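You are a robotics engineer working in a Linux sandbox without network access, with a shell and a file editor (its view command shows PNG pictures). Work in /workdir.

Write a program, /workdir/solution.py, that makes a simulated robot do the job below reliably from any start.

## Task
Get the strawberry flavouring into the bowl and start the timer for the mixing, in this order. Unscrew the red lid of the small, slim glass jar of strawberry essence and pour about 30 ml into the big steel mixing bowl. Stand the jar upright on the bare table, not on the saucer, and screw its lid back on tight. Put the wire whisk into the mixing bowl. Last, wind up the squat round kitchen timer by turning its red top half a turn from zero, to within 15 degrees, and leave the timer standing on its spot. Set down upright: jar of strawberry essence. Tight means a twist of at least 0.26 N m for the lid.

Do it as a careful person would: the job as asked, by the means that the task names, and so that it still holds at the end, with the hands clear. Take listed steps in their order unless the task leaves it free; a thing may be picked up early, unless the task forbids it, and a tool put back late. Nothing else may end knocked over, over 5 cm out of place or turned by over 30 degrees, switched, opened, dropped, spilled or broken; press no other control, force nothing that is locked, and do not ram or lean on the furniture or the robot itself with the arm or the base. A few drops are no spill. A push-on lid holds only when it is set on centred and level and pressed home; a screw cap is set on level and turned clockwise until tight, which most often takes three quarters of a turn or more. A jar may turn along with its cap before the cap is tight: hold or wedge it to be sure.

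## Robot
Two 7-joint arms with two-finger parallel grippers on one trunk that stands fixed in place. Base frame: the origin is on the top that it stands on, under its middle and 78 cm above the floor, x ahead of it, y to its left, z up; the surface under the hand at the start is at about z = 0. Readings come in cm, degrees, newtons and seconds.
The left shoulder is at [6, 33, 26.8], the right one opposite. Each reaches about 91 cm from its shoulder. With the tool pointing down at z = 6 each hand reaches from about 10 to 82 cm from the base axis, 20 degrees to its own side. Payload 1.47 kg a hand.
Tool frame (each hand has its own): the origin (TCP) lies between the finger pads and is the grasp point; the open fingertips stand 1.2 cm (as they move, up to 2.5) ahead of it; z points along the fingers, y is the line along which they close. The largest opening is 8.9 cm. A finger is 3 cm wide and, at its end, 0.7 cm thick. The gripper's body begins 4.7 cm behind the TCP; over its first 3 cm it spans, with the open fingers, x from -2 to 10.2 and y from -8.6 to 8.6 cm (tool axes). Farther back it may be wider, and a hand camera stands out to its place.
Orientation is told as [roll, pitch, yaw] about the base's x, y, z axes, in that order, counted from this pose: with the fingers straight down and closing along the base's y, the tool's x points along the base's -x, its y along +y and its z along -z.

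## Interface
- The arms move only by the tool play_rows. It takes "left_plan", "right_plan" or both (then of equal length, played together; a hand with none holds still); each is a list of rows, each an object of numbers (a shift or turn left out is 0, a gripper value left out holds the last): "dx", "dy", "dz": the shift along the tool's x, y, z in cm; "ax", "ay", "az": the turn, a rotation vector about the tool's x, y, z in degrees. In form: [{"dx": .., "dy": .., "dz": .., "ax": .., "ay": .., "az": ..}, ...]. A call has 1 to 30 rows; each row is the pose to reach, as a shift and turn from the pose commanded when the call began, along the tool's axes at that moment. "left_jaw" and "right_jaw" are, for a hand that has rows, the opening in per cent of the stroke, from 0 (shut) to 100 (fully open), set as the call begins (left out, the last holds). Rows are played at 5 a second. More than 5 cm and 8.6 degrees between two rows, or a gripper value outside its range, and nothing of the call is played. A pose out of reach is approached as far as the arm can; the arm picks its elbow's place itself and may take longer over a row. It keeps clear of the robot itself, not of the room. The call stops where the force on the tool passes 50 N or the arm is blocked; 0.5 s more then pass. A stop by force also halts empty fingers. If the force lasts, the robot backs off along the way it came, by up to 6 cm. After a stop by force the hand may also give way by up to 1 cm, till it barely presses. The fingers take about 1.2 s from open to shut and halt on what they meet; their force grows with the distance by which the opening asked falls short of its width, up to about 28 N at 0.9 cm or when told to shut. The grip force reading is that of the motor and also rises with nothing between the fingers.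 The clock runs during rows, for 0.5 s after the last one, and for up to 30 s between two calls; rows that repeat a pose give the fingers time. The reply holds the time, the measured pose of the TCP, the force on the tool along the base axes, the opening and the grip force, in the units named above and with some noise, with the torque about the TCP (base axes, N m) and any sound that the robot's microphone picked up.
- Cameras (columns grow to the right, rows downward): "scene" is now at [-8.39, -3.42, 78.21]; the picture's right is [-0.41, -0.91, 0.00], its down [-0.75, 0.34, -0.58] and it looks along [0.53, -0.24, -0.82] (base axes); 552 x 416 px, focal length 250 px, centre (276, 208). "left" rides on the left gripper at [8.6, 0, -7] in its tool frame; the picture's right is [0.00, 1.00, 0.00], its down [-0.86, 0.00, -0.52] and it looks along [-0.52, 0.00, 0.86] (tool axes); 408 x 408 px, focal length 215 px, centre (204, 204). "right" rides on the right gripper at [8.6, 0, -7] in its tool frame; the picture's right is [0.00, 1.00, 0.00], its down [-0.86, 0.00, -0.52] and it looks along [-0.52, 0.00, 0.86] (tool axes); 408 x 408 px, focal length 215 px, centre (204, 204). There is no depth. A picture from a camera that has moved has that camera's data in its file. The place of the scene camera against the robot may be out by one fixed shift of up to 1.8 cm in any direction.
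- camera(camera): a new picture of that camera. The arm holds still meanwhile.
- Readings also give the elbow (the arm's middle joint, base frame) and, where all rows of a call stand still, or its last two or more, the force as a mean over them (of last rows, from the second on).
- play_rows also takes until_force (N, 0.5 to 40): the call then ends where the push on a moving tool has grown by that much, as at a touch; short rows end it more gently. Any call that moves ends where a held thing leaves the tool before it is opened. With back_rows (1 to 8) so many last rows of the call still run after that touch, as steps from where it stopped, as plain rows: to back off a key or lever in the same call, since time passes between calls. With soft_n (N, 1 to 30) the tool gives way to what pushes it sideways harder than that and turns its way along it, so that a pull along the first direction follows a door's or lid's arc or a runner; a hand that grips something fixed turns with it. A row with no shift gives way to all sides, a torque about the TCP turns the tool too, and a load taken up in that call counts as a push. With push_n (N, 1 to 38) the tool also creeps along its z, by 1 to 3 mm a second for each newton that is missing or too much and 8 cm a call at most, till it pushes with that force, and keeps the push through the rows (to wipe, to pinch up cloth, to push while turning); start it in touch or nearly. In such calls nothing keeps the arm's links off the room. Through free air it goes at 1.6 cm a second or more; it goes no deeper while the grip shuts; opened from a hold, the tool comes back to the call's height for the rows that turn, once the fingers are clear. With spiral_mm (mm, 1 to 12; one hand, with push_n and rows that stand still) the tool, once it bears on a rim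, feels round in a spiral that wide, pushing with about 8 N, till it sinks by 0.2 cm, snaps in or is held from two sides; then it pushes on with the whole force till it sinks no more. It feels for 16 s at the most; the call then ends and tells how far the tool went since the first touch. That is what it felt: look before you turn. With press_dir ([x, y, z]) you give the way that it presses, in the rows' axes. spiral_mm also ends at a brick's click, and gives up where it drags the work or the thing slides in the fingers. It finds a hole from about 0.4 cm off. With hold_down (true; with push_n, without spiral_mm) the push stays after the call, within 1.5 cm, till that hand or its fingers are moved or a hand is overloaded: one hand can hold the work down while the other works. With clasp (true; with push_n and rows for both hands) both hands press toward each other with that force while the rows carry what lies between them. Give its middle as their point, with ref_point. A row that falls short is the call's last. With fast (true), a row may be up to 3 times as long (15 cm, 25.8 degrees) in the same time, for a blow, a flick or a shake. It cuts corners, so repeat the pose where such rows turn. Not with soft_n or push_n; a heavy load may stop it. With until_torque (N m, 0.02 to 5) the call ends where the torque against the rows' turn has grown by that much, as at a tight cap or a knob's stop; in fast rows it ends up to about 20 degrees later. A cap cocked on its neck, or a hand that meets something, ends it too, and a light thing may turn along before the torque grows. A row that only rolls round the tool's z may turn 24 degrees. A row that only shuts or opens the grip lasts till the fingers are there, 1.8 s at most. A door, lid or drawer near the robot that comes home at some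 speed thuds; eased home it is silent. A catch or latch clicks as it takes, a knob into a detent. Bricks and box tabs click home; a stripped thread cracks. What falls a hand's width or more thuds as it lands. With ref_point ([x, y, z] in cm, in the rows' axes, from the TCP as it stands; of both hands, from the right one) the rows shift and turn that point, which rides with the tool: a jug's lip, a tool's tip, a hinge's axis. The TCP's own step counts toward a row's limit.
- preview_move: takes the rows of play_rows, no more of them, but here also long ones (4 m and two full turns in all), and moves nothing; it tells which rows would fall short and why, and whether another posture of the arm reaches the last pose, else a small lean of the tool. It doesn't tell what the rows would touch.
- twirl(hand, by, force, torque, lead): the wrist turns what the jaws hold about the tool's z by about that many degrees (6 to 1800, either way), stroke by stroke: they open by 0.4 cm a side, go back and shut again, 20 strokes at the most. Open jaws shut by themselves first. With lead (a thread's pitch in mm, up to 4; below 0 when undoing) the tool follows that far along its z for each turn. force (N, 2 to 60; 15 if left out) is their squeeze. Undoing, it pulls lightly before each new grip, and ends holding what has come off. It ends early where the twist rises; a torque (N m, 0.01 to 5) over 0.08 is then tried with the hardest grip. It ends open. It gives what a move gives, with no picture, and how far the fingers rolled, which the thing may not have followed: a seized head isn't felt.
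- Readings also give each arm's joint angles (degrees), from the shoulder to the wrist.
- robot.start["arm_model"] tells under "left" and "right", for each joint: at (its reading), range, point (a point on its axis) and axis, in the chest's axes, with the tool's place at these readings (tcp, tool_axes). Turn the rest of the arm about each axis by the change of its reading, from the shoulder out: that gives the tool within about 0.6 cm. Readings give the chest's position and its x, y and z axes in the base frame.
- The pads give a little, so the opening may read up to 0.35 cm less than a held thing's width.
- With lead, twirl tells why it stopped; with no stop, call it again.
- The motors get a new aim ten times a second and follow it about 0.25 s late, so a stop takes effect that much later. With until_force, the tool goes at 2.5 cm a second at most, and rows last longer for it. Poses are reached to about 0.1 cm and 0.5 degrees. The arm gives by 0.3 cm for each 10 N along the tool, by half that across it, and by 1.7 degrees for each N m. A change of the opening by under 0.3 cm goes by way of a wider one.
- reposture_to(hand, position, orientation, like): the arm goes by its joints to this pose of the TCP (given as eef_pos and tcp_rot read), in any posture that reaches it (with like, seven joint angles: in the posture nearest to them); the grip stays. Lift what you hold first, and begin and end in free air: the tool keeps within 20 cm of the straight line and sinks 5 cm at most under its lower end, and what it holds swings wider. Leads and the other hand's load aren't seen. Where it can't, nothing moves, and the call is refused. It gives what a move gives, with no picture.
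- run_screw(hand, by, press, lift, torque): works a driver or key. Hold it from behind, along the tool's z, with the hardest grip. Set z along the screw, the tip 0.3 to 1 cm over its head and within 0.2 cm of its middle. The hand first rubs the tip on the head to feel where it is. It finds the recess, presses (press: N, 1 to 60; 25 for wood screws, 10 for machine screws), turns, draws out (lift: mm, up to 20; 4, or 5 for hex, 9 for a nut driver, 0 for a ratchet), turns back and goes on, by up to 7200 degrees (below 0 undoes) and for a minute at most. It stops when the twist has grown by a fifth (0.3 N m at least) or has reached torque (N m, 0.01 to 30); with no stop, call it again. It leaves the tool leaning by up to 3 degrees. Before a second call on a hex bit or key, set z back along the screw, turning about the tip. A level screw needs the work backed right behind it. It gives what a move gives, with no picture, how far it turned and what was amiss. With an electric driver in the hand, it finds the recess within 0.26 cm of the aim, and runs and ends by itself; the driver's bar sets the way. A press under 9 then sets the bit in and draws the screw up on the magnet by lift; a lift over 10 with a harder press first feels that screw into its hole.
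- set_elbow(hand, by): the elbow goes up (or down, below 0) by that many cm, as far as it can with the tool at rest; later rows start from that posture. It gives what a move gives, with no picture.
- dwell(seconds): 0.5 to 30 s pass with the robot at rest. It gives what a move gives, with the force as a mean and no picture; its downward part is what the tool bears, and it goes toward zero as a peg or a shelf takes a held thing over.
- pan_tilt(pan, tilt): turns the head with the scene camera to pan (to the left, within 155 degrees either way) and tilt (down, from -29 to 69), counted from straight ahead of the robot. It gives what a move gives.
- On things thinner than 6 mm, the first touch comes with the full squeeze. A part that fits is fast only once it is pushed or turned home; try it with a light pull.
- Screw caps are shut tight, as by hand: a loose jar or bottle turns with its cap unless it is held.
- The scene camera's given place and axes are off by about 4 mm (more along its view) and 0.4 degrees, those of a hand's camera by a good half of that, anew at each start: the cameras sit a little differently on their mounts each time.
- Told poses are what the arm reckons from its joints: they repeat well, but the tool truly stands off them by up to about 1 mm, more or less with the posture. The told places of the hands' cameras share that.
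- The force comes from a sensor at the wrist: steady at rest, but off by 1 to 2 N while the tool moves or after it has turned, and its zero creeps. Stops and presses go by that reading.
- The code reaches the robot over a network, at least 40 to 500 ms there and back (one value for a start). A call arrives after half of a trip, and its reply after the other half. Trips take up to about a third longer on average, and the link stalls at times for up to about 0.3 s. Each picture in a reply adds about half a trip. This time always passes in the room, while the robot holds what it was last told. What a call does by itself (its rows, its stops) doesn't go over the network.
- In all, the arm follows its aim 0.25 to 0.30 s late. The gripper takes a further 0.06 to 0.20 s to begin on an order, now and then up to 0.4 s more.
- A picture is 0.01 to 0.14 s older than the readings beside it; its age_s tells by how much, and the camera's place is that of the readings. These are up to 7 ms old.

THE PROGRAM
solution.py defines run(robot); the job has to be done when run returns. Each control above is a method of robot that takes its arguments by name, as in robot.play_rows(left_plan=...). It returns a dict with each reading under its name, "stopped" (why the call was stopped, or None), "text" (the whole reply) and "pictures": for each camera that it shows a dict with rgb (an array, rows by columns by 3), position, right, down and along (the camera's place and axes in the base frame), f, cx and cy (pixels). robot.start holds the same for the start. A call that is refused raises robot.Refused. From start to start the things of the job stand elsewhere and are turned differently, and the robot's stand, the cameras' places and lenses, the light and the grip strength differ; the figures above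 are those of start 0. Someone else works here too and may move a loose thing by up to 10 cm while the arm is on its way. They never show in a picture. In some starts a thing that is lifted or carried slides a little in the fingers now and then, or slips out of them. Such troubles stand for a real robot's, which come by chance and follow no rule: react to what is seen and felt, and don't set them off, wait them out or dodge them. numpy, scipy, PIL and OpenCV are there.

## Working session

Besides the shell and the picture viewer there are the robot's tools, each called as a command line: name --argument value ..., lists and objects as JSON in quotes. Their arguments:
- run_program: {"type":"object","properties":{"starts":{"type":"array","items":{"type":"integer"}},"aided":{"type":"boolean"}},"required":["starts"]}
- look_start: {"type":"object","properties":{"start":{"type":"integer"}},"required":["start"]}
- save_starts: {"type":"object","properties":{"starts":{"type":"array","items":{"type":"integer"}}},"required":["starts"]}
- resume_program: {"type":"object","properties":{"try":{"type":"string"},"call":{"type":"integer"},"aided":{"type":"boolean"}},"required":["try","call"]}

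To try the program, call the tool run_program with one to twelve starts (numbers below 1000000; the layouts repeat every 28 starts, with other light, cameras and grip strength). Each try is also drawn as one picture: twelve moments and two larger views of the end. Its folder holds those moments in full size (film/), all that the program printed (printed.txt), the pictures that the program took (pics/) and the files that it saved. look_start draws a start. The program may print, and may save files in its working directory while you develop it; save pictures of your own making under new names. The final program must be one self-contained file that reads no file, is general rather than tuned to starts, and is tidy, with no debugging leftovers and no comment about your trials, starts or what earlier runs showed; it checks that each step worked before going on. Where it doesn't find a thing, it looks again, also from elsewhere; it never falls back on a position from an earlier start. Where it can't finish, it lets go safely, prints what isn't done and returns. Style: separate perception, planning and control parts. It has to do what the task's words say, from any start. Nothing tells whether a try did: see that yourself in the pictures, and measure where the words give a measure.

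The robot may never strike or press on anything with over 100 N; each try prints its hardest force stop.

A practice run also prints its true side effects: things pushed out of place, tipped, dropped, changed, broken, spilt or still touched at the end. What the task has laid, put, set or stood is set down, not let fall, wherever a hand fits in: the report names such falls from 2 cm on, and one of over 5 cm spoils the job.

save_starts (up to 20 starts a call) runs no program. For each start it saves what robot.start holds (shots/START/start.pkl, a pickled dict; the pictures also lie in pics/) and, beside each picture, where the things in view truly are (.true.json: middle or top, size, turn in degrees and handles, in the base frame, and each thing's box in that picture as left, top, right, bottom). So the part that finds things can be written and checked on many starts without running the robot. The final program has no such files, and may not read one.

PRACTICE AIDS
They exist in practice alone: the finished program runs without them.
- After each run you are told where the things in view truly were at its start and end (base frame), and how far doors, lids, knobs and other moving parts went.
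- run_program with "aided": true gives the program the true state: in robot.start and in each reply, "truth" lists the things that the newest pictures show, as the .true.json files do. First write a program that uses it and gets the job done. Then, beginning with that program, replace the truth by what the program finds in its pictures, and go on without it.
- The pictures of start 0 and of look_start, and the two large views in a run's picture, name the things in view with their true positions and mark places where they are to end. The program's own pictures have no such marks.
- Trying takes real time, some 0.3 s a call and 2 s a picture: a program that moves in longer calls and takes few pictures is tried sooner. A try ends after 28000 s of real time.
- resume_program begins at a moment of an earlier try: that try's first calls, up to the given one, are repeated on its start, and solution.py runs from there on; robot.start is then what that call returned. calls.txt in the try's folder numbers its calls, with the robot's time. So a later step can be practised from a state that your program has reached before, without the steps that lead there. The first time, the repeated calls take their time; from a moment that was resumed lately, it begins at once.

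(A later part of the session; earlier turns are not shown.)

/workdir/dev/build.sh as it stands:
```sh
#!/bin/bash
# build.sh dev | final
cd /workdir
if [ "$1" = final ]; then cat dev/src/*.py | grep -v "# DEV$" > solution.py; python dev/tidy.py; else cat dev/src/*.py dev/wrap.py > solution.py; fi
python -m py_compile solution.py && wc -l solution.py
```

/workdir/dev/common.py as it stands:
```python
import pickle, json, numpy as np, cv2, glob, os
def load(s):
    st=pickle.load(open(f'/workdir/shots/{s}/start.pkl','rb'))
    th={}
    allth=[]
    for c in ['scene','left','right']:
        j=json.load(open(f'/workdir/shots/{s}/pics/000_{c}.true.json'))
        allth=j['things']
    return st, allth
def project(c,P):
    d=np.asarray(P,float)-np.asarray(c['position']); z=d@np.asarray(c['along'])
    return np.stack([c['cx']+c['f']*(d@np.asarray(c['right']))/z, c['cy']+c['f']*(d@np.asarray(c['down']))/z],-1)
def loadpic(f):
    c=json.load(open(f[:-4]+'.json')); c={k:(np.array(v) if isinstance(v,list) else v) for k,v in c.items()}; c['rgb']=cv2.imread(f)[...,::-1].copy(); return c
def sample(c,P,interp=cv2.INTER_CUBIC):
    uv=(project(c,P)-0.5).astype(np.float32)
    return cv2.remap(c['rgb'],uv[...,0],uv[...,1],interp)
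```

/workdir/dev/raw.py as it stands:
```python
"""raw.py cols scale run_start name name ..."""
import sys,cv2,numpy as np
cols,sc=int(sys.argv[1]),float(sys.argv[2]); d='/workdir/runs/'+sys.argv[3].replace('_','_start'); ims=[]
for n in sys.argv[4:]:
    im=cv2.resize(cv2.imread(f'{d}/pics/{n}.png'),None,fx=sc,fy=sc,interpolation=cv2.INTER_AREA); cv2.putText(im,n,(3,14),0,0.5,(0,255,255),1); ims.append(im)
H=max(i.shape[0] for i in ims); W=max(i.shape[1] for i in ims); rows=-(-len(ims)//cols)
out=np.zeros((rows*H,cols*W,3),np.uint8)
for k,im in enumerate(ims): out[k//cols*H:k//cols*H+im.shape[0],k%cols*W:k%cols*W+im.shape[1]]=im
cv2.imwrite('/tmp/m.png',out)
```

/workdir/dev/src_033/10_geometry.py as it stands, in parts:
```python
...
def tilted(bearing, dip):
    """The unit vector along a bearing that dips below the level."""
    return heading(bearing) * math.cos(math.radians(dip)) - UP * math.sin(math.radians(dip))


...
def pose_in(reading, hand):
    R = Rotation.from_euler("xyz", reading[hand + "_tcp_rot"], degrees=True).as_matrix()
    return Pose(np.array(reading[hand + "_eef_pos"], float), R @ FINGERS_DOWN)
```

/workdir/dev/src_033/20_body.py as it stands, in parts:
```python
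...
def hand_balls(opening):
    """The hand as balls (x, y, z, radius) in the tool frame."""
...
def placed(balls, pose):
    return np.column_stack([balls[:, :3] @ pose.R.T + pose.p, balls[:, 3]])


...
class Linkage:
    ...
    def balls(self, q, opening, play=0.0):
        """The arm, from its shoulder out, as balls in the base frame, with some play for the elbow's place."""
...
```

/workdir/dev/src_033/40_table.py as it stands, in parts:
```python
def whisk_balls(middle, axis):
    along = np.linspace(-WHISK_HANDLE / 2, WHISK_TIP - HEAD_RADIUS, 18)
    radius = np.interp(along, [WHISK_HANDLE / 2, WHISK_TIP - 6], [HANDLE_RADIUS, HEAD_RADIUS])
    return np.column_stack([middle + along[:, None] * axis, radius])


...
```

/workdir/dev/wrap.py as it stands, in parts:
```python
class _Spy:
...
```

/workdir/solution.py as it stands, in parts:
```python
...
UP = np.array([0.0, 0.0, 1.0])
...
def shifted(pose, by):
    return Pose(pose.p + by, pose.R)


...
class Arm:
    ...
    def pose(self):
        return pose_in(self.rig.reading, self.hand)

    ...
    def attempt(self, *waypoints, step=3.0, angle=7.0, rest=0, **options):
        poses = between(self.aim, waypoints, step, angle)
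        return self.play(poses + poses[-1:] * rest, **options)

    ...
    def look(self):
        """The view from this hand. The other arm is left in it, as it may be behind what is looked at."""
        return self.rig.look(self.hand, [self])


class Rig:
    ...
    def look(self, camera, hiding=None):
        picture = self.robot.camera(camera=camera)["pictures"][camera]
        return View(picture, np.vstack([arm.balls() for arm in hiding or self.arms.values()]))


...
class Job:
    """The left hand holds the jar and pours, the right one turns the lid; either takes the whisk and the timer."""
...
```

run_program --starts '[192,193,194,195,196,197,198,199,200,201,202,208]'

```text
start 192: the program ran to its end; ended at 417 s after 216 calls; force stops 0; side effects: none; picture: runs/035_start192/film.png
truly, at the start (base frame, cm): jar of strawberry essence middle [26.1, -23.0, 5.6], turned -90.0 degrees; steel mixing bowl middle [61.2, -20.6, 6.3], turned -90.0 degrees; work table top [32.0, 20.0, 0.0], turned -90.0 degrees; whisk middle [51.1, 12.2, 2.7], turned 0.0 degrees; dial middle [41.2, -12.2, 4.8], turned to 0.0 degrees (shut 0.0, open 355.0); lid middle [26.1, -23.0, 10.1], turned -90.0 degrees; lid middle [66.6, 18.0, 26.8], turned -90.0 degrees; saucer middle [26.1, -23.0, 1.0], turned -90.0 degrees; rose middle [39.8, -41.2, 4.0], turned -90.0 degrees; kitchen timer middle [41.2, -12.2, 1.7], turned 159.0 degrees; leafy cutting middle [39.9, -44.3, 4.3], turned -90.0 degrees
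truly, at the end (base frame, cm): jar of strawberry essence middle [22.9, -5.5, 5.0], turned -86.0 degrees; steel mixing bowl middle [61.3, -20.6, 6.3], turned -90.0 degrees; work table top [32.0, 20.0, 0.0], turned -90.0 degrees; whisk middle [57.1, -23.9, 9.8], turned 37.0 degrees; dial middle [41.0, -12.1, 4.8], turned to 179.9 degrees (shut 0.0, open 355.0); lid middle [22.9, -5.5, 9.5], turned -152.0 degrees; kitchen timer middle [41.0, -12.1, 1.7], turned 158.0 degrees; lid middle [66.6, 18.0, 26.8], turned -90.0 degrees; sieve middle [32.8, 25.6, 2.7], turned -146.0 degrees; lid middle [65.1, 38.0, 9.5], turned -85.0 degrees; glass plate middle [37.4, 27.4, 1.1], turned -90.0 degrees; saucer middle [26.1, -23.0, 1.0], turned -90.0 degrees; spoon middle [36.1, 51.5, 0.9], turned 6.0 degrees; lid middle [67.6, 30.0, 9.5], turned -100.0 degrees; pastry brush middle [56.1, 42.0, 0.6], turned -90.0 degrees; rose middle [39.8, -41.2, 4.0], turned -90.0 degrees
truly, parts that move: dial turns from 0 (shut) to 355 (open) degrees: 0 at the start, 0 to 180.4 on the way, 179.9 at the end

start 193: the program ran to its end; ended at 420 s after 218 calls; force stops 0; side effects: none; picture: runs/035_start193/film.png
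truly, at the start (base frame, cm): jar of strawberry essence middle [28.2, -18.0, 5.6], turned -90.0 degrees; steel mixing bowl middle [56.2, -11.4, 6.3], turned 176.0 degrees; work table top [27.0, 25.0, 0.0], turned -90.0 degrees; whisk middle [53.2, 17.2, 2.7], turned 0.0 degrees; dial middle [11.2, -6.0, 4.8], turned to 0.0 degrees (shut 0.0, open 355.0); lid middle [28.2, -18.0, 10.1], turned -90.0 degrees; rose middle [34.8, -36.2, 4.0], turned -90.0 degrees; leafy cutting middle [34.9, -39.3, 4.3], turned -90.0 degrees; saucer middle [28.2, -18.0, 1.0], turned -90.0 degrees; lid middle [68.7, 23.0, 26.8], turned -90.0 degrees; small glass middle [35.0, -37.0, 2.3], turned -90.0 degrees; kitchen timer middle [11.2, -6.0, 1.7], turned 27.0 degrees
truly, at the end (base frame, cm): jar of strawberry essence middle [24.6, -1.0, 5.0], turned -91.0 degrees; steel mixing bowl middle [56.2, -11.4, 6.3], turned 176.0 degrees; work table top [27.0, 25.0, 0.0], turned -90.0 degrees; whisk middle [50.8, -11.0, 9.7], turned -2.0 degrees; dial middle [11.0, -6.0, 4.8], turned to 180.9 degrees (shut 0.0, open 355.0); lid middle [24.6, -1.0, 9.5], turned -145.0 degrees; rose middle [34.8, -36.2, 4.0], turned -90.0 degrees; leafy cutting middle [34.9, -39.3, 4.3], turned -90.0 degrees; kitchen timer middle [11.0, -6.0, 1.7], turned 26.0 degrees; small glass middle [35.0, -37.0, 2.3], turned -90.0 degrees; saucer middle [28.2, -18.0, 1.0], turned -90.0 degrees
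truly, parts that move: dial turns from 0 (shut) to 355 (open) degrees: 0 at the start, 0 to 182.5 on the way, 180.9 at the end

start 194: the program ran to its end; ended at 463 s after 202 calls; force stops 0; side effects: none; picture: runs/035_start194/film.png
truly, at the start (base frame, cm): jar of strawberry essence middle [35.0, -23.2, 5.6], turned -90.0 degrees; steel mixing bowl middle [61.2, -16.3, 6.3], turned 172.0 degrees; work table top [37.0, 25.0, 0.0], turned -90.0 degrees; whisk middle [60.0, 12.1, 2.7], turned 0.0 degrees; dial middle [32.2, -10.1, 4.8], turned to 0.0 degrees (shut 0.0, open 355.0); lid middle [35.0, -23.2, 10.1], turned -90.0 degrees; kitchen timer middle [32.2, -10.1, 1.7], turned -110.0 degrees; sieve middle [41.6, 25.4, 2.7], turned -146.0 degrees; glass plate middle [46.2, 27.2, 1.1], turned -90.0 degrees; rose middle [44.8, -36.2, 4.0], turned -90.0 degrees; saucer middle [35.0, -23.2, 1.0], turned -90.0 degrees; leafy cutting middle [44.9, -39.3, 4.3], turned -90.0 degrees; small glass middle [45.0, -37.0, 2.3], turned -90.0 degrees; sunflower oil bottle middle [75.5, 17.8, 13.7], turned -90.0 degrees
truly, at the end (base frame, cm): jar of strawberry essence middle [13.7, -4.0, 5.0], turned -89.0 degrees; steel mixing bowl middle [61.2, -16.3, 6.3], turned 172.0 degrees; whisk middle [56.0, -17.5, 9.8], turned 15.0 degrees; dial middle [32.1, -9.9, 4.8], turned to 180.3 degrees (shut 0.0, open 355.0); lid middle [13.7, -4.0, 9.5], turned -142.0 degrees; kitchen timer middle [32.1, -9.9, 1.7], turned -111.0 degrees; saucer middle [35.0, -23.2, 1.0], turned -90.0 degrees; sieve middle [41.6, 25.4, 2.7], turned -146.0 degrees; glass plate middle [46.2, 27.2, 1.1], turned -90.0 degrees; spoon middle [45.0, 51.3, 0.9],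 turned 6.0 degrees; rose middle [44.8, -36.2, 4.0], turned -90.0 degrees; lid middle [75.5, 17.8, 26.8], turned -90.0 degrees; egg middle [27.5, 58.4, 3.1], turned -87.0 degrees; leafy cutting middle [44.9, -39.3, 4.3], turned -90.0 degrees; measuring cup middle [26.9, 63.5, 2.9], turned 106.0 degrees; teaspoon middle [48.0, 58.3, 0.7], turned -6.0 degrees
truly, parts that move: dial turns from 0 (shut) to 355 (open) degrees: 0 at the start, 0 to 182 on the way, 180.3 at the end

start 195: the program ran to its end; ended at 462 s after 235 calls; force stops 0; side effects: none; picture: runs/035_start195/film.png
truly, at the start (base frame, cm): jar of strawberry essence middle [35.0, -23.0, 5.6], turned -90.0 degrees; steel mixing bowl middle [62.9, -17.5, 6.3], turned -87.0 degrees; work table top [37.0, 25.0, 0.0], turned -90.0 degrees; whisk middle [60.0, 12.3, 2.7], turned 0.0 degrees; dial middle [22.8, 0.8, 4.8], turned to 0.0 degrees (shut 0.0, open 355.0); lid middle [35.0, -23.0, 10.1], turned -90.0 degrees; lid middle [75.5, 18.0, 26.8], turned -90.0 degrees; saucer middle [35.0, -23.0, 1.0], turned -90.0 degrees; rose middle [44.8, -36.2, 4.0], turned -90.0 degrees; kitchen timer middle [22.8, 0.8, 1.7], turned 109.0 degrees; sieve middle [41.6, 25.6, 2.7], turned -146.0 degrees; leafy cutting middle [44.9, -39.3, 4.3], turned -90.0 degrees; glass plate middle [46.2, 27.4, 1.1], turned -90.0 degrees
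truly, at the end (base frame, cm): jar of strawberry essence middle [33.4, -7.1, 5.0], turned -89.0 degrees; steel mixing bowl middle [62.9, -17.5, 6.3], turned -87.0 degrees; work table top [37.0, 25.0, 0.0], turned -90.0 degrees; whisk middle [57.7, -18.9, 9.7], turned 12.0 degrees; dial middle [23.2, 0.8, 4.8], turned to 173.4 degrees (shut 0.0, open 355.0); lid middle [33.4, -7.1, 9.5], turned -121.0 degrees; kitchen timer middle [23.2, 0.8, 1.7], turned 101.0 degrees; sieve middle [41.6, 25.6, 2.7], turned -146.0 degrees; glass plate middle [46.2, 27.4, 1.1], turned -90.0 degrees; spoon middle [45.0, 51.5, 0.9], turned 6.0 degrees; lid middle [75.5, 18.0, 26.8], turned -90.0 degrees; saucer middle [35.0, -23.0, 1.0], turned -90.0 degrees; measuring cup middle [26.9, 63.7, 2.9], turned 106.0 degrees; teaspoon middle [48.0, 58.5, 0.7], turned -6.0 degrees; lid middle [74.0, 38.0, 9.5], turned -85.0 degrees; pastry brush middle [65.0, 42.0, 0.6], turned -90.0 degrees
truly, parts that move: dial turns from 0 (shut) to 355 (open) degrees: 0 at the start, 0 to 173.9 on the way, 173.4 at the end

start 196: the program ran to its end; ended at 429 s after 217 calls; force stops 0; side effects: none; picture: runs/035_start196/film.png
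truly, at the start (base frame, cm): jar of strawberry essence middle [30.0, -24.1, 5.6], turned -90.0 degrees; steel mixing bowl middle [54.0, -16.1, 6.3], turned -90.0 degrees; work table top [32.0, 25.0, 0.0], turned -90.0 degrees; whisk middle [55.0, 11.1, 2.7], turned 0.0 degrees; dial middle [13.1, -4.0, 4.8], turned to 0.0 degrees (shut 0.0, open 355.0); lid middle [30.0, -24.1, 10.1], turned -90.0 degrees; lid middle [70.5, 16.9, 26.8], turned -90.0 degrees; rose middle [39.8, -36.2, 4.0], turned -90.0 degrees; leafy cutting middle [39.9, -39.3, 4.3], turned -90.0 degrees; saucer middle [30.0, -24.1, 1.0], turned -90.0 degrees; small glass middle [40.0, -37.0, 2.3], turned -90.0 degrees
truly, at the end (base frame, cm): jar of strawberry essence middle [26.1, 0.5, 5.0], turned -95.0 degrees; steel mixing bowl middle [54.0, -16.1, 6.3], turned -90.0 degrees; work table top [32.0, 25.0, 0.0], turned -90.0 degrees; whisk middle [48.7, -14.9, 9.8], turned -7.0 degrees; dial middle [13.0, -3.9, 4.8], turned to 179.6 degrees (shut 0.0, open 355.0); lid middle [26.1, 0.5, 9.5], turned -57.0 degrees; rose middle [39.8, -36.2, 4.0], turned -90.0 degrees; leafy cutting middle [39.9, -39.3, 4.3], turned -90.0 degrees; kitchen timer middle [13.0, -3.9, 1.7], turned 94.0 degrees; small glass middle [40.0, -37.0, 2.3], turned -90.0 degrees; saucer middle [30.0, -24.1, 1.0], turned -90.0 degrees
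truly, parts that move: dial turns from 0 (shut) to 355 (open) degrees: 0 at the start, 0 to 181.6 on the way, 179.6 at the end

start 197: the program ran to its end; ended at 490 s after 233 calls; force stops 0; side effects: none; picture: runs/035_start197/film.png
truly, at the start (base frame, cm): jar of strawberry essence middle [30.5, -18.0, 5.6], turned -90.0 degrees; steel mixing bowl middle [54.5, -10.0, 6.3], turned -90.0 degrees; work table top [37.0, 25.0, 0.0], turned -90.0 degrees; whisk middle [55.5, 17.2, 2.7], turned 0.0 degrees; dial middle [13.2, -15.4, 4.8], turned to 0.0 degrees (shut 0.0, open 355.0); lid middle [30.5, -18.0, 10.1], turned -90.0 degrees; lid middle [71.0, 23.0, 26.8], turned -90.0 degrees; sieve middle [37.1, 30.6, 2.7], turned -146.0 degrees; saucer middle [30.5, -18.0, 1.0], turned -90.0 degrees; rose middle [44.8, -36.2, 4.0], turned -90.0 degrees; glass plate middle [41.7, 32.4, 1.1], turned -90.0 degrees; leafy cutting middle [44.9, -39.3, 4.3], turned -90.0 degrees; sunflower oil bottle middle [71.0, 23.0, 13.7], turned -90.0 degrees
truly, at the end (base frame, cm): jar of strawberry essence middle [24.7, -2.4, 5.0], turned -91.0 degrees; steel mixing bowl middle [54.5, -10.0, 6.3], turned -90.0 degrees; work table top [37.0, 25.0, 0.0], turned -90.0 degrees; whisk middle [49.1, -9.5, 9.8], turned 0.0 degrees; dial middle [13.0, -15.5, 4.8], turned to 180.3 degrees (shut 0.0, open 355.0); lid middle [24.7, -2.4, 9.5], turned -102.0 degrees; rose middle [44.8, -36.2, 4.0], turned -90.0 degrees; leafy cutting middle [44.9, -39.3, 4.3], turned -90.0 degrees; kitchen timer middle [13.0, -15.5, 1.7], turned -50.0 degrees; saucer middle [30.5, -18.0, 1.0], turned -90.0 degrees
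truly, parts that move: dial turns from 0 (shut) to 355 (open) degrees: 0 at the start, 0 to 180.9 on the way, 180.3 at the end

start 198: the program ran to its end; ended at 443 s after 203 calls; force stops 0; side effects: none; picture: runs/035_start198/film.png
truly, at the start (base frame, cm): jar of strawberry essence middle [32.7, -23.0, 5.6], turned -90.0 degrees; steel mixing bowl middle [56.7, -15.0, 6.3], turned -90.0 degrees; work table top [32.0, 20.0, 0.0], turned -90.0 degrees; whisk middle [57.6, 12.2, 2.7], turned 0.0 degrees; dial middle [29.1, -8.0, 4.8], turned to 0.0 degrees (shut 0.0, open 355.0); lid middle [32.7, -23.0, 10.1], turned -90.0 degrees; lid middle [73.2, 18.0, 26.8], turned -90.0 degrees; sieve middle [39.3, 25.6, 2.7], turned -146.0 degrees; glass plate middle [43.9, 27.4, 1.1], turned -90.0 degrees; kitchen timer middle [29.1, -8.0, 1.7], turned 120.0 degrees; saucer middle [32.7, -23.0, 1.0], turned -90.0 degrees; rose middle [39.8, -41.2, 4.0], turned -90.0 degrees; sunflower oil bottle middle [73.2, 18.0, 13.7], turned -90.0 degrees; leafy cutting middle [39.9, -44.3, 4.3], turned -90.0 degrees
truly, at the end (base frame, cm): jar of strawberry essence middle [14.1, 3.5, 5.0], turned -95.0 degrees; steel mixing bowl middle [56.7, -15.0, 6.3], turned -90.0 degrees; work table top [32.0, 20.0, 0.0], turned -90.0 degrees; whisk middle [51.2, -15.7, 9.8], turned 20.0 degrees; dial middle [28.8, -7.9, 4.8], turned to 181.0 degrees (shut 0.0, open 355.0); lid middle [14.1, 3.5, 9.5], turned -96.0 degrees; kitchen timer middle [28.8, -7.9, 1.7], turned 119.0 degrees; sieve middle [39.3, 25.6, 2.7], turned -146.0 degrees; saucer middle [32.7, -23.0, 1.0], turned -90.0 degrees; glass plate middle [43.9, 27.4, 1.1], turned -90.0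 degrees; lid middle [73.2, 18.0, 26.8], turned -90.0 degrees; spoon middle [42.7, 51.5, 0.9], turned 6.0 degrees; lid middle [71.7, 38.0, 9.5], turned -85.0 degrees; egg middle [25.2, 58.6, 3.1], turned -87.0 degrees; pastry brush middle [62.7, 42.0, 0.6], turned -90.0 degrees; measuring cup middle [24.6, 63.7, 2.9], turned 106.0 degrees
truly, parts that move: dial turns from 0 (shut) to 355 (open) degrees: 0 at the start, 0 to 181.9 on the way, 181 at the end

start 199: the program ran to its end; ended at 443 s after 220 calls; force stops 0; side effects: none; picture: runs/035_start199/film.png
truly, at the start (base frame, cm): jar of strawberry essence middle [33.3, -18.0, 5.6], turned -90.0 degrees; steel mixing bowl middle [63.1, -18.3, 6.3], turned 1.0 degrees; work table top [32.0, 25.0, 0.0], turned -90.0 degrees; whisk middle [58.3, 17.2, 2.7], turned 0.0 degrees; dial middle [18.1, -3.9, 4.8], turned to 0.0 degrees (shut 0.0, open 355.0); lid middle [33.3, -18.0, 10.1], turned -90.0 degrees; saucer middle [33.3, -18.0, 1.0], turned -90.0 degrees; rose middle [39.8, -36.2, 4.0], turned -90.0 degrees; leafy cutting middle [39.9, -39.3, 4.3], turned -90.0 degrees; small glass middle [40.0, -37.0, 2.3], turned -90.0 degrees; kitchen timer middle [18.1, -3.9, 1.7], turned -179.0 degrees; lid middle [73.8, 23.0, 26.8], turned -90.0 degrees
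truly, at the end (base frame, cm): jar of strawberry essence middle [32.0, -2.5, 5.0], turned -90.0 degrees; steel mixing bowl middle [63.1, -18.3, 6.3], turned 1.0 degrees; work table top [32.0, 25.0, 0.0], turned -90.0 degrees; whisk middle [58.0, -16.8, 9.8], turned -11.0 degrees; dial middle [17.7, -3.9, 4.8], turned to 172.4 degrees (shut 0.0, open 355.0); lid middle [32.0, -2.5, 9.5], turned -98.0 degrees; rose middle [39.8, -36.2, 4.0], turned -90.0 degrees; leafy cutting middle [39.9, -39.3, 4.3], turned -90.0 degrees; kitchen timer middle [17.7, -3.9, 1.7], turned 171.0 degrees; small glass middle [40.0, -37.0, 2.3], turned -90.0 degrees; saucer middle [33.3, -18.0, 1.0], turned -90.0 degrees
truly, parts that move: dial turns from 0 (shut) to 355 (open) degrees: 0 at the start, 0 to 176.2 on the way, 172.4 at the end

start 200: the program ran to its end; ended at 443 s after 218 calls; force stops 0; side effects: none; picture: runs/035_start200/film.png
truly, at the start (base frame, cm): jar of strawberry essence middle [35.0, -26.6, 5.6], turned -90.0 degrees; steel mixing bowl middle [64.3, -19.0, 6.3], turned -4.0 degrees; work table top [37.0, 20.0, 0.0], turned -90.0 degrees; whisk middle [60.0, 8.6, 2.7], turned 0.0 degrees; dial middle [13.7, -4.1, 4.8], turned to 0.0 degrees (shut 0.0, open 355.0); lid middle [35.0, -26.6, 10.1], turned -90.0 degrees; rose middle [44.8, -41.2, 4.0], turned -90.0 degrees; saucer middle [35.0, -26.6, 1.0], turned -90.0 degrees; leafy cutting middle [44.9, -44.3, 4.3], turned -90.0 degrees; small glass middle [45.0, -42.0, 2.3], turned -90.0 degrees; kitchen timer middle [13.7, -4.1, 1.7], turned 178.0 degrees; sieve middle [41.6, 22.0, 2.7], turned -146.0 degrees; glass plate middle [46.2, 23.8, 1.1], turned -90.0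 degrees
truly, at the end (base frame, cm): jar of strawberry essence middle [25.9, -10.1, 5.0], turned -88.0 degrees; steel mixing bowl middle [64.3, -19.0, 6.3], turned -4.0 degrees; whisk middle [59.0, -18.1, 9.8], turned -13.0 degrees; dial middle [13.6, -4.1, 4.8], turned to 180.5 degrees (shut 0.0, open 355.0); lid middle [25.9, -10.1, 9.5], turned -159.0 degrees; rose middle [44.8, -41.2, 4.0], turned -90.0 degrees; kitchen timer middle [13.6, -4.1, 1.7], turned 177.0 degrees; leafy cutting middle [44.9, -44.3, 4.3], turned -90.0 degrees; small glass middle [45.0, -42.0, 2.3], turned -90.0 degrees; saucer middle [35.0, -26.6, 1.0], turned -90.0 degrees
truly, parts that move: dial turns from 0 (shut) to 355 (open) degrees: 0 at the start, 0 to 181 on the way, 180.5 at the end

start 201: the program ran to its end; ended at 497 s after 251 calls; force stops 0; side effects: none; picture: runs/035_start201/film.png
truly, at the start (base frame, cm): jar of strawberry essence middle [35.0, -24.3, 5.6], turned -90.0 degrees; steel mixing bowl middle [59.0, -16.3, 6.3], turned -90.0 degrees; work table top [37.0, 25.0, 0.0], turned -90.0 degrees; whisk middle [60.0, 11.0, 2.7], turned 0.0 degrees; dial middle [41.0, -8.6, 4.8], turned to 0.0 degrees (shut 0.0, open 355.0); lid middle [35.0, -24.3, 10.1], turned -90.0 degrees; lid middle [75.5, 16.7, 26.8], turned -90.0 degrees; kitchen timer middle [41.0, -8.6, 1.7], turned -171.0 degrees; sieve middle [41.6, 24.3, 2.7], turned -146.0 degrees
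truly, at the end (base frame, cm): jar of strawberry essence middle [23.0, -2.5, 5.0], turned -86.0 degrees; steel mixing bowl middle [59.0, -16.3, 6.3], turned -90.0 degrees; work table top [37.0, 25.0, 0.0], turned -90.0 degrees; whisk middle [55.3, -20.0, 9.8], turned 42.0 degrees; dial middle [41.1, -8.7, 4.8], turned to 180.5 degrees (shut 0.0, open 355.0); lid middle [23.0, -2.5, 9.5], turned -70.0 degrees; kitchen timer middle [41.1, -8.7, 1.7], turned -173.0 degrees; sieve middle [41.6, 24.3, 2.7], turned -146.0 degrees; saucer middle [35.0, -24.3, 1.0], turned -90.0 degrees; glass plate middle [46.2, 26.1, 1.1], turned -90.0 degrees; rose middle [44.8, -36.2, 4.0], turned -90.0 degrees; spoon middle [45.0, 50.2, 0.9], turned 6.0 degrees; leafy cutting middle [44.9, -39.3, 4.3], turned -90.0 degrees; egg middle [27.5, 57.3, 3.1], turned -87.0 degrees; lid middle [75.5, 16.7, 26.8], turned -90.0 degrees; measuring cup middle [26.9, 62.4, 2.9], turned 106.0 degrees
truly, parts that move: dial turns from 0 (shut) to 355 (open) degrees: 0 at the start, 0 to 181.1 on the way, 180.5 at the end

start 202: the program ran to its end; ended at 434 s after 214 calls; force stops 0; side effects: none; picture: runs/035_start202/film.png
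truly, at the start (base frame, cm): jar of strawberry essence middle [35.0, -21.7, 5.6], turned -90.0 degrees; steel mixing bowl middle [69.4, -16.3, 6.3], turned 77.0 degrees; work table top [37.0, 25.0, 0.0], turned -90.0 degrees; whisk middle [60.0, 13.6, 2.7], turned 0.0 degrees; dial middle [18.8, -9.3, 4.8], turned to 0.0 degrees (shut 0.0, open 355.0); lid middle [35.0, -21.7, 10.1], turned -90.0 degrees; kitchen timer middle [18.8, -9.3, 1.7], turned -58.0 degrees; rose middle [44.8, -36.2, 4.0], turned -90.0 degrees; leafy cutting middle [44.9, -39.3, 4.3], turned -90.0 degrees
truly, at the end (base frame, cm): jar of strawberry essence middle [32.0, -2.5, 5.0], turned -89.0 degrees; steel mixing bowl middle [69.4, -16.3, 6.3], turned 77.0 degrees; whisk middle [64.3, -18.0, 9.8], turned 13.0 degrees; dial middle [18.6, -9.4, 4.8], turned to 177.8 degrees (shut 0.0, open 355.0); lid middle [32.0, -2.5, 9.5], turned -138.0 degrees; rose middle [44.8, -36.2, 4.0], turned -90.0 degrees; leafy cutting middle [44.9, -39.3, 4.3], turned -90.0 degrees; kitchen timer middle [18.6, -9.4, 1.7], turned -62.0 degrees; small glass middle [45.0, -37.0, 2.3], turned -90.0 degrees; saucer middle [35.0, -21.7, 1.0], turned -90.0 degrees
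truly, parts that move: dial turns from 0 (shut) to 355 (open) degrees: 0 at the start, 0 to 178.4 on the way, 177.8 at the end

start 208: the program ran to its end; ended at 572 s after 245 calls; force stops 0; side effects: none; picture: runs/035_start208/film.png
truly, at the start (base frame, cm): jar of strawberry essence middle [30.0, -27.4, 5.6], turned -90.0 degrees; steel mixing bowl middle [54.1, -21.6, 6.3], turned -87.0 degrees; work table top [32.0, 20.0, 0.0], turned -90.0 degrees; whisk middle [55.0, 7.8, 2.7], turned 0.0 degrees; dial middle [24.3, -9.4, 4.8], turned to 0.0 degrees (shut 0.0, open 355.0); lid middle [30.0, -27.4, 10.1], turned -90.0 degrees; rose middle [39.8, -41.2, 4.0], turned -90.0 degrees; leafy cutting middle [39.9, -44.3, 4.3], turned -90.0 degrees; lid middle [70.5, 13.6, 26.8], turned -90.0 degrees; saucer middle [30.0, -27.4, 1.0], turned -90.0 degrees; small glass middle [40.0, -42.0, 2.3], turned -90.0 degrees; kitchen timer middle [24.3, -9.4, 1.7], turned 53.0 degrees
truly, at the end (base frame, cm): jar of strawberry essence middle [29.1, 0.5, 5.0], turned -95.0 degrees; steel mixing bowl middle [54.1, -21.6, 6.3], turned -87.0 degrees; work table top [32.0, 20.0, 0.0], turned -90.0 degrees; whisk middle [48.9, -23.0, 9.7], turned 12.0 degrees; dial middle [24.3, -9.5, 4.8], turned to 180.5 degrees (shut 0.0, open 355.0); lid middle [29.1, 0.5, 9.5], turned -109.0 degrees; rose middle [39.8, -41.2, 4.0], turned -90.0 degrees; kitchen timer middle [24.3, -9.5, 1.7], turned 51.0 degrees; leafy cutting middle [39.9, -44.3, 4.3], turned -90.0 degrees; small glass middle [40.0, -42.0, 2.3], turned -90.0 degrees; saucer middle [30.0, -27.4, 1.0], turned -90.0 degrees
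truly, parts that move: dial turns from 0 (shut) to 355 (open) degrees: 0 at the start, 0 to 181.2 on the way, 180.5 at the end
```

```bash
cd /workdir; for d in runs/035_start*; do echo "${d: -3}: $(ls $d/pics/*.png | xargs -n1 basename | sed -E 's/^[0-9]+_(.).*/\1/' | tr -d '\n') | $(cat $d/printed.txt) | $(tac $d/calls.txt | awk '/camera/{c++} c==1{n++} END{print n}')"; done; for s in 195 199; do tail -24 runs/035_start$s/calls.txt | tr '\n' ';'; echo; done; cat dev/wrap.py
```

```text
192: lrslrslrrrrrsllrrrllrslrsrrslrrrlrrrlrrrsrrrrr |  | 21
193: lrslrslrrrrrsllrrrllrslrsrrslrrrlrrrlrrrsrllll |  | 21
194: lrslrslrrrrrsllrrrllrslrsrrslrrrlrrrlrrrsrrrrr |  | 12
195: lrslrslrrrrrsllrrrllrslrsrrslrrrlrrrlrrrsrrrrr |  | 12
196: lrslrslrrrrrsllrrrllrslrsrrslrrrlrrrlrrrsrllll |  | 21
197: lrslrslrrrrrsllrrrllrslrsrrslrrrlrrrlrrrsrllll |  | 21
198: lrslrslrrrrrsllrrrllrslrsrrslrrrlrrrlrrrsrrrrr |  | 12
199: lrslrslrrrrrsllrrrllrslrsrrslrrrlrrrlrrrsrllll |  | 12
200: lrslrslrrrrrsllrrrllrslrsrrslrrrlrrrlrrrsrllll |  | 21
201: lrslrslrrrrrsllrrrllrslrsrrslrrrlrrrlrrlrslrrrrsrrrrr |  | 30
202: lrslrslrrrrrsllrrrllrslrsrrslrrrlrrrlrrrsrllll |  | 12
208: lrslrslrrrrrslrrrrsllrrrllrslrsrrslrrrlrrrlrrrsrllll |  | 21
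212 421.2 s play_rows;213 421.4 s camera;214 422.9 s play_rows;215 426.2 s reposture_to;216 432.2 s play_rows;217 433.3 s play_rows;218 433.5 s camera;219 435.7 s play_rows;220 435.9 s camera;221 439.3 s play_rows;222 439.4 s camera;223 441.8 s play_rows;224 442.9 s play_rows;225 444.9 s play_rows;226 446.2 s play_rows;227 447.5 s play_rows;228 448.8 s play_rows;229 450.1 s play_rows;230 456.2 s play_rows;231 457.1 s play_rows;232 458.4 s play_rows;233 460.1 s play_rows;234 460.3 s camera;235 461.9 s play_rows;
197 400.7 s camera;198 402.2 s play_rows;199 404.2 s reposture_to;200 406.8 s reposture_to;201 413.7 s play_rows;202 414.9 s play_rows;203 415.1 s camera;204 417.3 s play_rows;205 417.4 s camera;206 420.8 s play_rows;207 421.0 s camera;208 423.4 s play_rows;209 424.6 s play_rows;210 426.6 s play_rows;211 427.9 s play_rows;212 429.2 s play_rows;213 430.5 s play_rows;214 431.8 s play_rows;215 437.9 s play_rows;216 438.8 s play_rows;217 439.8 s play_rows;218 441.5 s play_rows;219 441.6 s camera;220 443.2 s play_rows;


class _Spy:
    NAMES = {'jar of strawberry essence': 'jar', 'steel mixing bowl': 'bowl', 'whisk': 'whisk', 'dial': 'dial', 'kitchen timer': 'timer', 'lid': 'lid', 'saucer': 'saucer'}
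    def __init__(s, robot):
        import json
        s.r, s.start, s.Refused, s.n, s.T, s.idx, s.last = robot, robot.start, robot.Refused, 0, {}, [], robot.start
        s.f = open('log.txt', 'w'); LOGFILE.append(s.f); s.truth(robot.start)
    def truth(s, r):
        for t in r.get('truth') or []:
            k = s.NAMES.get(t['name'])
            if k is None or (k == 'lid' and t['size'][0] < 3.8 and t['centre'][1] > 5): continue
            v = (t['centre'], t.get('yaw', t.get('now')), t.get('tilt'))
            if s.T.get(k) != v: s.T[k] = v; print('    T', k, *v, file=s.f)
    def __getattr__(s, name):
        def call(**k):
            import json
            try: r = getattr(s.r, name)(**k)
            except s.Refused as e:
                s.n += 1; print(s.n, name, 'REFUSED', e, file=s.f, flush=True); raise
            s.n += 1
            if name == 'camera':
                print(s.n, 'pic', k['camera'], file=s.f)
                s.idx.append(dict(tag=str(s.n), cam=k['camera'], truth=r.get('truth'), state={a: b for a, b in s.last.items() if a not in ('pictures', 'truth', 'text', 'arm_model')}))
                json.dump(s.idx, open('index.json', 'w'))
            elif 'time' in r:
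                s.last = r
                hs = [h for h in HANDS if h + '_plan' in k or k.get('hand') == h] or []
                o = {a: (round(b, 2) if isinstance(b, float) else b) for a, b in k.items() if a not in ('left_plan', 'right_plan', 'like', 'position', 'orientation', 'hand')}
                print(s.n, r['time'], name[:4], o or '', *[f"{h[0].upper()} {r[h+'_eef_pos']} {r[h+'_tcp_rot']} w{r[h+'_gripper_width']} g{r[h+'_grasp_force']} F{r.get(h+'_mean force') or r[h+'_wrist_force']} M{r[h+'_moment']} q{[round(x) for x in r[h+'_joint angles']]}".replace(', ', ',') for h in hs], file=s.f)
            if r.get('stopped'): print('    STOP', r['stopped'][:150], file=s.f)
            x = [l for l in r['text'].split('\n') if l and not l.startswith(('time', 'left_', 'right_', 'chest', 'head', 'taken', 'stopped')) and 'joints allow' not in l]
            if x and name != 'camera': print('    TEXT', x, file=s.f)
            s.truth(r); s.f.flush()
            return r
        return call

_run = run
def run(robot):
    _run(_Spy(robot))
```

```bash
cd /workdir; rm -f /tmp/m.png; ls runs/035_start208/pics/*.png | xargs -n1 basename | sed -n 12,22p | tr '\n' ' '; n=$(ls runs/035_start208/pics/*.png | xargs -n1 basename | sed -n 14,17p | sed 's/.png//'); python dev/raw.py 4 0.8 035_208 $n; sed -n 22,52p runs/035_start208/calls.txt | tr '\n' ';'
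```

```text
030_right.png 031_scene.png 048_left.png 062_right.png 064_right.png 067_right.png 069_right.png 070_scene.png 084_left.png 086_left.png 094_right.png 22 45.8 s camera;23 48.6 s play_rows;24 48.9 s camera;25 49.5 s camera;26 58.4 s play_rows;27 65.4 s play_rows;28 66.7 s play_rows;29 69.4 s play_rows;30 71.2 s play_rows;31 72.9 s play_rows;32 74.6 s play_rows;33 77.6 s reposture_to;34 81.9 s reposture_to;35 86.1 s play_rows;36 88.2 s play_rows;37 88.6 s camera;38 93.6 s play_rows;39 94.7 s play_rows;40 95.8 s play_rows;41 98.1 s play_rows;42 99.6 s play_rows;43 103.9 s reposture_to;44 106.6 s reposture_to;45 112.9 s play_rows;46 114.2 s play_rows;47 114.6 s camera;48 117.1 s play_rows;49 117.5 s camera;50 119.8 s play_rows;51 120.2 s camera;52 123.1 s play_rows;
```

View /tmp/m.png

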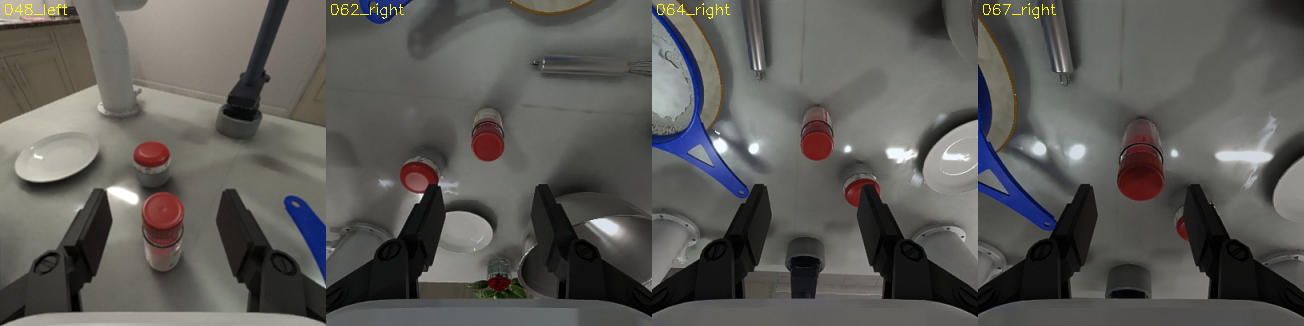

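```bash
cd /workdir; cp solution.py dev/final_035.py; dev/build.sh dev; cat >> solution.py <<'E'

def run(robot):
    job = Job(_Spy(robot)); arm = job.holder
    print(arm.pose.p, arm.joints)
    print("stopped:", arm.attempt(shifted(arm.aim, -9 * UP), rest=1, until_force=8))
    print(job.rig.reading["text"][:900])
    job.rig.look("scene"); job.rig.look("left"); job.rig.look("right")
E
```

```text
1903 solution.py
```

resume_program --try "035_start208" --call 36

```text
start 208: the program ran to its end; ended at 95 s after 4 calls; force stops 0; side effects: none; picture: runs/036_start208/film.png
truly, at the start (base frame, cm): jar of strawberry essence middle [30.0, -27.4, 5.6], turned -90.0 degrees; steel mixing bowl middle [54.1, -21.6, 6.3], turned -87.0 degrees; work table top [32.0, 20.0, 0.0], turned -90.0 degrees; whisk middle [55.0, 7.8, 2.7], turned 0.0 degrees; dial middle [24.3, -9.4, 4.8], turned to 0.0 degrees (shut 0.0, open 355.0); lid middle [30.0, -27.4, 10.1], turned -90.0 degrees; rose middle [39.8, -41.2, 4.0], turned -90.0 degrees; leafy cutting middle [39.9, -44.3, 4.3], turned -90.0 degrees; lid middle [70.5, 13.6, 26.8], turned -90.0 degrees; saucer middle [30.0, -27.4, 1.0], turned -90.0 degrees; small glass middle [40.0, -42.0, 2.3], turned -90.0 degrees; kitchen timer middle [24.3, -9.4, 1.7], turned 53.0 degrees
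truly, at the end (base frame, cm): jar of strawberry essence middle [35.1, -0.9, 5.0], turned -90.0 degrees; steel mixing bowl middle [54.1, -21.6, 6.3], turned -87.0 degrees; work table top [32.0, 20.0, 0.0], turned -90.0 degrees; whisk middle [55.0, 7.8, 2.7], turned 0.0 degrees; dial middle [24.3, -9.4, 4.8], turned to 0.0 degrees (shut 0.0, open 355.0); lid middle [35.1, -0.9, 9.5], turned -90.0 degrees; kitchen timer middle [24.3, -9.4, 1.7], turned 53.0 degrees; sieve middle [36.6, 21.1, 2.7], turned -146.0 degrees; glass plate middle [41.2, 22.9, 1.1], turned -90.0 degrees; dish of oil middle [67.0, 0.6, 2.3], turned -90.0 degrees; saucer middle [30.0, -27.4, 1.0], turned -90.0 degrees; rose middle [39.8, -41.2, 4.0], turned -90.0 degrees; leafy cutting middle [39.9, -44.3, 4.3], turned -90.0 degrees; sunflower oil bottle middle [70.5, 13.6, 13.7], turned -90.0 degrees; small glass middle [40.0, -42.0, 2.3], turned -90.0 degrees; lid middle [70.5, 13.6, 26.8], turned -90.0 degrees
truly, parts that move: dial turns from 0 (shut) to 355 (open) degrees: 0 at the start, 0 to 0 on the way, 0 at the end
[38.18  0.97 14.19] [  17.    42.     2.3   94.6   49.4  106.1 -146.5]
stopped: stopped in row 4 (left hand): the force on the tool changed by as much as was asked; the commanded pose now lies on the row's line, as far along as the tool got
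time: 93.0
left_eef_pos: [38.23, 0.75, 5.68]
left_tcp_rot: [-0.8, 77.2, 29.1]
left_wrist_force: [-0.3, -0.2, -0.4]
left_moment: [-0.04, 0.04, 0.0]
left_gripper_width: 7.2
left_grasp_force: 0.0
left_joint angles: [18.4, 52.4, 1.6, 90.9, 48.4, 100.9, -151.9]
left_elbow: [31.01, 24.49, 40.49]
right_eef_pos: [39.76, -36.76, 37.17]
right_tcp_rot: [0.5, -0.2, -179.2]
right_wrist_force: [0.3, 0.0, 0.3]
right_moment: [0.0, 0.04, 0.0]
right_gripper_width: 6.21
right_grasp_force: 0.1
right_joint angles: [76.5, -53.1, -46.2, 114.8, -37.0, 104.9, 33.0]
right_elbow: [4.71, -54.6, 47.29]
left joints allow a turn about the tool's z of: [80.0, -340.0]
chest position: [-0.01, 0.0, 26.79]
chest axes: [[1.0, 0.0, 0.0], [0.0, 1.0, 0.0], [0.0, 0.0, 1.0]]
head pan, tilt: [-28.8, 54.2]
stopped in row 4 (left hand): the force on the tool changed by as much as was asked; the commanded pose now lies on the row's
```

resume_program --try "033_start180" --call 36

```text
start 180: the program ran to its end; ended at 80 s after 4 calls; force stops 0; side effects: whisk is still touched; picture: runs/037_start180/film.png
truly, at the start (base frame, cm): jar of strawberry essence middle [30.0, -27.4, 5.6], turned -90.0 degrees; steel mixing bowl middle [54.1, -21.6, 6.3], turned -87.0 degrees; work table top [32.0, 20.0, 0.0], turned -90.0 degrees; whisk middle [55.0, 7.8, 2.7], turned 0.0 degrees; dial middle [24.3, -9.4, 4.8], turned to 0.0 degrees (shut 0.0, open 355.0); lid middle [30.0, -27.4, 10.1], turned -90.0 degrees; rose middle [39.8, -41.2, 4.0], turned -90.0 degrees; leafy cutting middle [39.9, -44.3, 4.3], turned -90.0 degrees; saucer middle [30.0, -27.4, 1.0], turned -90.0 degrees; small glass middle [40.0, -42.0, 2.3], turned -90.0 degrees; kitchen timer middle [24.3, -9.4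, 1.7], turned 53.0 degrees; lid middle [70.5, 13.6, 26.8], turned -90.0 degrees; sieve middle [36.6, 21.1, 2.7], turned -146.0 degrees; glass plate middle [41.2, 22.9, 1.1], turned -90.0 degrees
truly, at the end (base frame, cm): jar of strawberry essence middle [33.5, -1.1, 5.0], turned -90.0 degrees; steel mixing bowl middle [54.1, -21.6, 6.3], turned -87.0 degrees; whisk middle [55.0, 7.8, 2.6], turned 0.0 degrees; dial middle [24.3, -9.4, 4.8], turned to 0.0 degrees (shut 0.0, open 355.0); lid middle [33.5, -1.1, 9.5], turned -90.0 degrees; kitchen timer middle [24.3, -9.4, 1.7], turned 53.0 degrees; sieve middle [36.6, 21.1, 2.7], turned -146.0 degrees; glass plate middle [41.2, 22.9, 1.1], turned -90.0 degrees; saucer middle [30.0, -27.4, 1.0], turned -90.0 degrees; dish of oil middle [67.0, 0.6, 2.3], turned -90.0 degrees; rose middle [39.8, -41.2, 4.0], turned -90.0 degrees; leafy cutting middle [39.9, -44.3, 4.3], turned -90.0 degrees; small glass middle [40.0, -42.0, 2.3], turned -90.0 degrees; sunflower oil bottle middle [70.5, 13.6, 13.7], turned -90.0 degrees; lid middle [70.5, 13.6, 26.8], turned -90.0 degrees; pastry brush middle [60.0, 37.6, 0.6], turned -90.0 degrees
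truly, parts that move: dial turns from 0 (shut) to 355 (open) degrees: 0 at the start, 0 to 0 on the way, 0 at the end
[36.68  0.89 14.18] [  20.    39.8   -0.5   98.3   50.8  105.8 -148.2]
stopped: stopped in row 4 (left hand): the force on the tool changed by as much as was asked; the commanded pose now lies on the row's line, as far along as the tool got
time: 79.7
left_eef_pos: [36.76, 0.74, 5.66]
left_tcp_rot: [-0.1, 77.5, 29.6]
left_wrist_force: [0.2, 0.0, 0.1]
left_moment: [-0.01, -0.03, 0.01]
left_gripper_width: 7.19
left_grasp_force: 0.2
left_joint angles: [19.7, 50.7, 0.9, 94.3, 49.1, 100.1, -153.2]
left_elbow: [30.5, 24.1, 41.29]
right_eef_pos: [39.7, -36.75, 37.16]
right_tcp_rot: [0.4, -0.2, -179.4]
right_wrist_force: [0.0, -0.4, -0.3]
right_moment: [0.06, 0.01, -0.01]
right_gripper_width: 6.2
right_grasp_force: 0.1
right_joint angles: [76.3, -53.1, -46.1, 114.9, -36.8, 104.9, 33.1]
right_elbow: [4.59, -54.61, 47.32]
left joints allow a turn about the tool's z of: [80.0, -340.0]
chest position: [-0.01, 0.01, 26.8]
chest axes: [[1.0, 0.0, 0.0], [0.0, 1.0, 0.0], [0.0, 0.0, 1.0]]
head pan, tilt: [-27.1, 55.8]
stopped in row 4 (left hand): the force on the tool changed by as much as was asked; the commanded pose now lies on the row'
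```

```bash
cd /workdir; export OMP_NUM_THREADS=1; rm -f /tmp/m.png; ls runs/037_start180/pics runs/036_start208/pics | grep png | tr '\n' ' '; cat > dev/t180c.py <<'E'
import sys,glob,json,pickle; sys.path[:0]=['/workdir/dev']
import final_035 as S, numpy as np, cv2
from common import loadpic, project
from scipy.spatial.transform import Rotation
ims=[]
for d,p,r in (('037_start180',[36.76,0.74,5.66],[-0.1,77.5,29.6]),('036_start208',[38.23,0.75,5.68],[-0.8,77.2,29.1])):
    pose=S.pose_in({'left_eef_pos':p,'left_tcp_rot':r},'left')
    hb=S.hand_balls(7.2); balls=S.placed(hb,pose)
    wb=S.whisk_balls(np.array([46.6,7.8,1.4]),S.tilted(0,-4.5))
    g=np.linalg.norm(balls[:,None,:3]-wb[None,:,:3],axis=-1)-balls[:,None,3]-wb[None,:,3]
    i,j=np.unravel_index(g.argmin(),g.shape); print(g.min(),hb[i],wb[j], 'whisk in tool frame', np.round((wb[:9,:3]-pose.p)@pose.R,1).tolist())
    for cam in ('scene','right'):
        f=sorted(glob.glob(f'/workdir/runs/{d}/pics/*_{cam}.png'))[-1]; c=loadpic(f)
        u,v=project(c,np.array([48,6,5.])).astype(int); R=70 if cam=='scene' else 110
        im=cv2.copyMakeBorder(c['rgb'][...,::-1],300,300,300,300,0)[v+300-R:v+300+R,u+300-R:u+300+R]
        ims.append(cv2.resize(im,(560,560),interpolation=cv2.INTER_CUBIC) if im.size else np.zeros((560,560,3),np.uint8))
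cv2.imwrite('/tmp/m.png',np.vstack([np.hstack(ims[:2]),np.hstack(ims[2:])]))
E
python dev/t180c.py
```

```text
051_scene.png 052_left.png 053_right.png 050_scene.png 051_left.png 052_right.png 1.6021843303394916 [  0.    0.  -13.    4.3] [48.42084019  7.8         1.54330323  1.1       ] whisk in tool frame [[-6.1, 4.0, -6.0], [-6.3, 3.3, -7.3], [-6.5, 2.6, -8.6], [-6.6, 1.8, -9.9], [-6.8, 1.1, -11.1], [-7.0, 0.4, -12.4], [-7.1, -0.4, -13.7], [-7.3, -1.1, -15.0], [-7.5, -1.8, -16.3]]
1.5718290482101964 [  0.    0.  -13.    4.3] [49.90155564  7.8         1.65983806  1.1       ] whisk in tool frame [[-5.9, 4.7, -4.7], [-6.1, 4.0, -6.0], [-6.2, 3.3, -7.3], [-6.4, 2.5, -8.6], [-6.6, 1.8, -9.8], [-6.8, 1.0, -11.1], [-6.9, 0.3, -12.4], [-7.1, -0.4, -13.7], [-7.3, -1.2, -15.0]]
```

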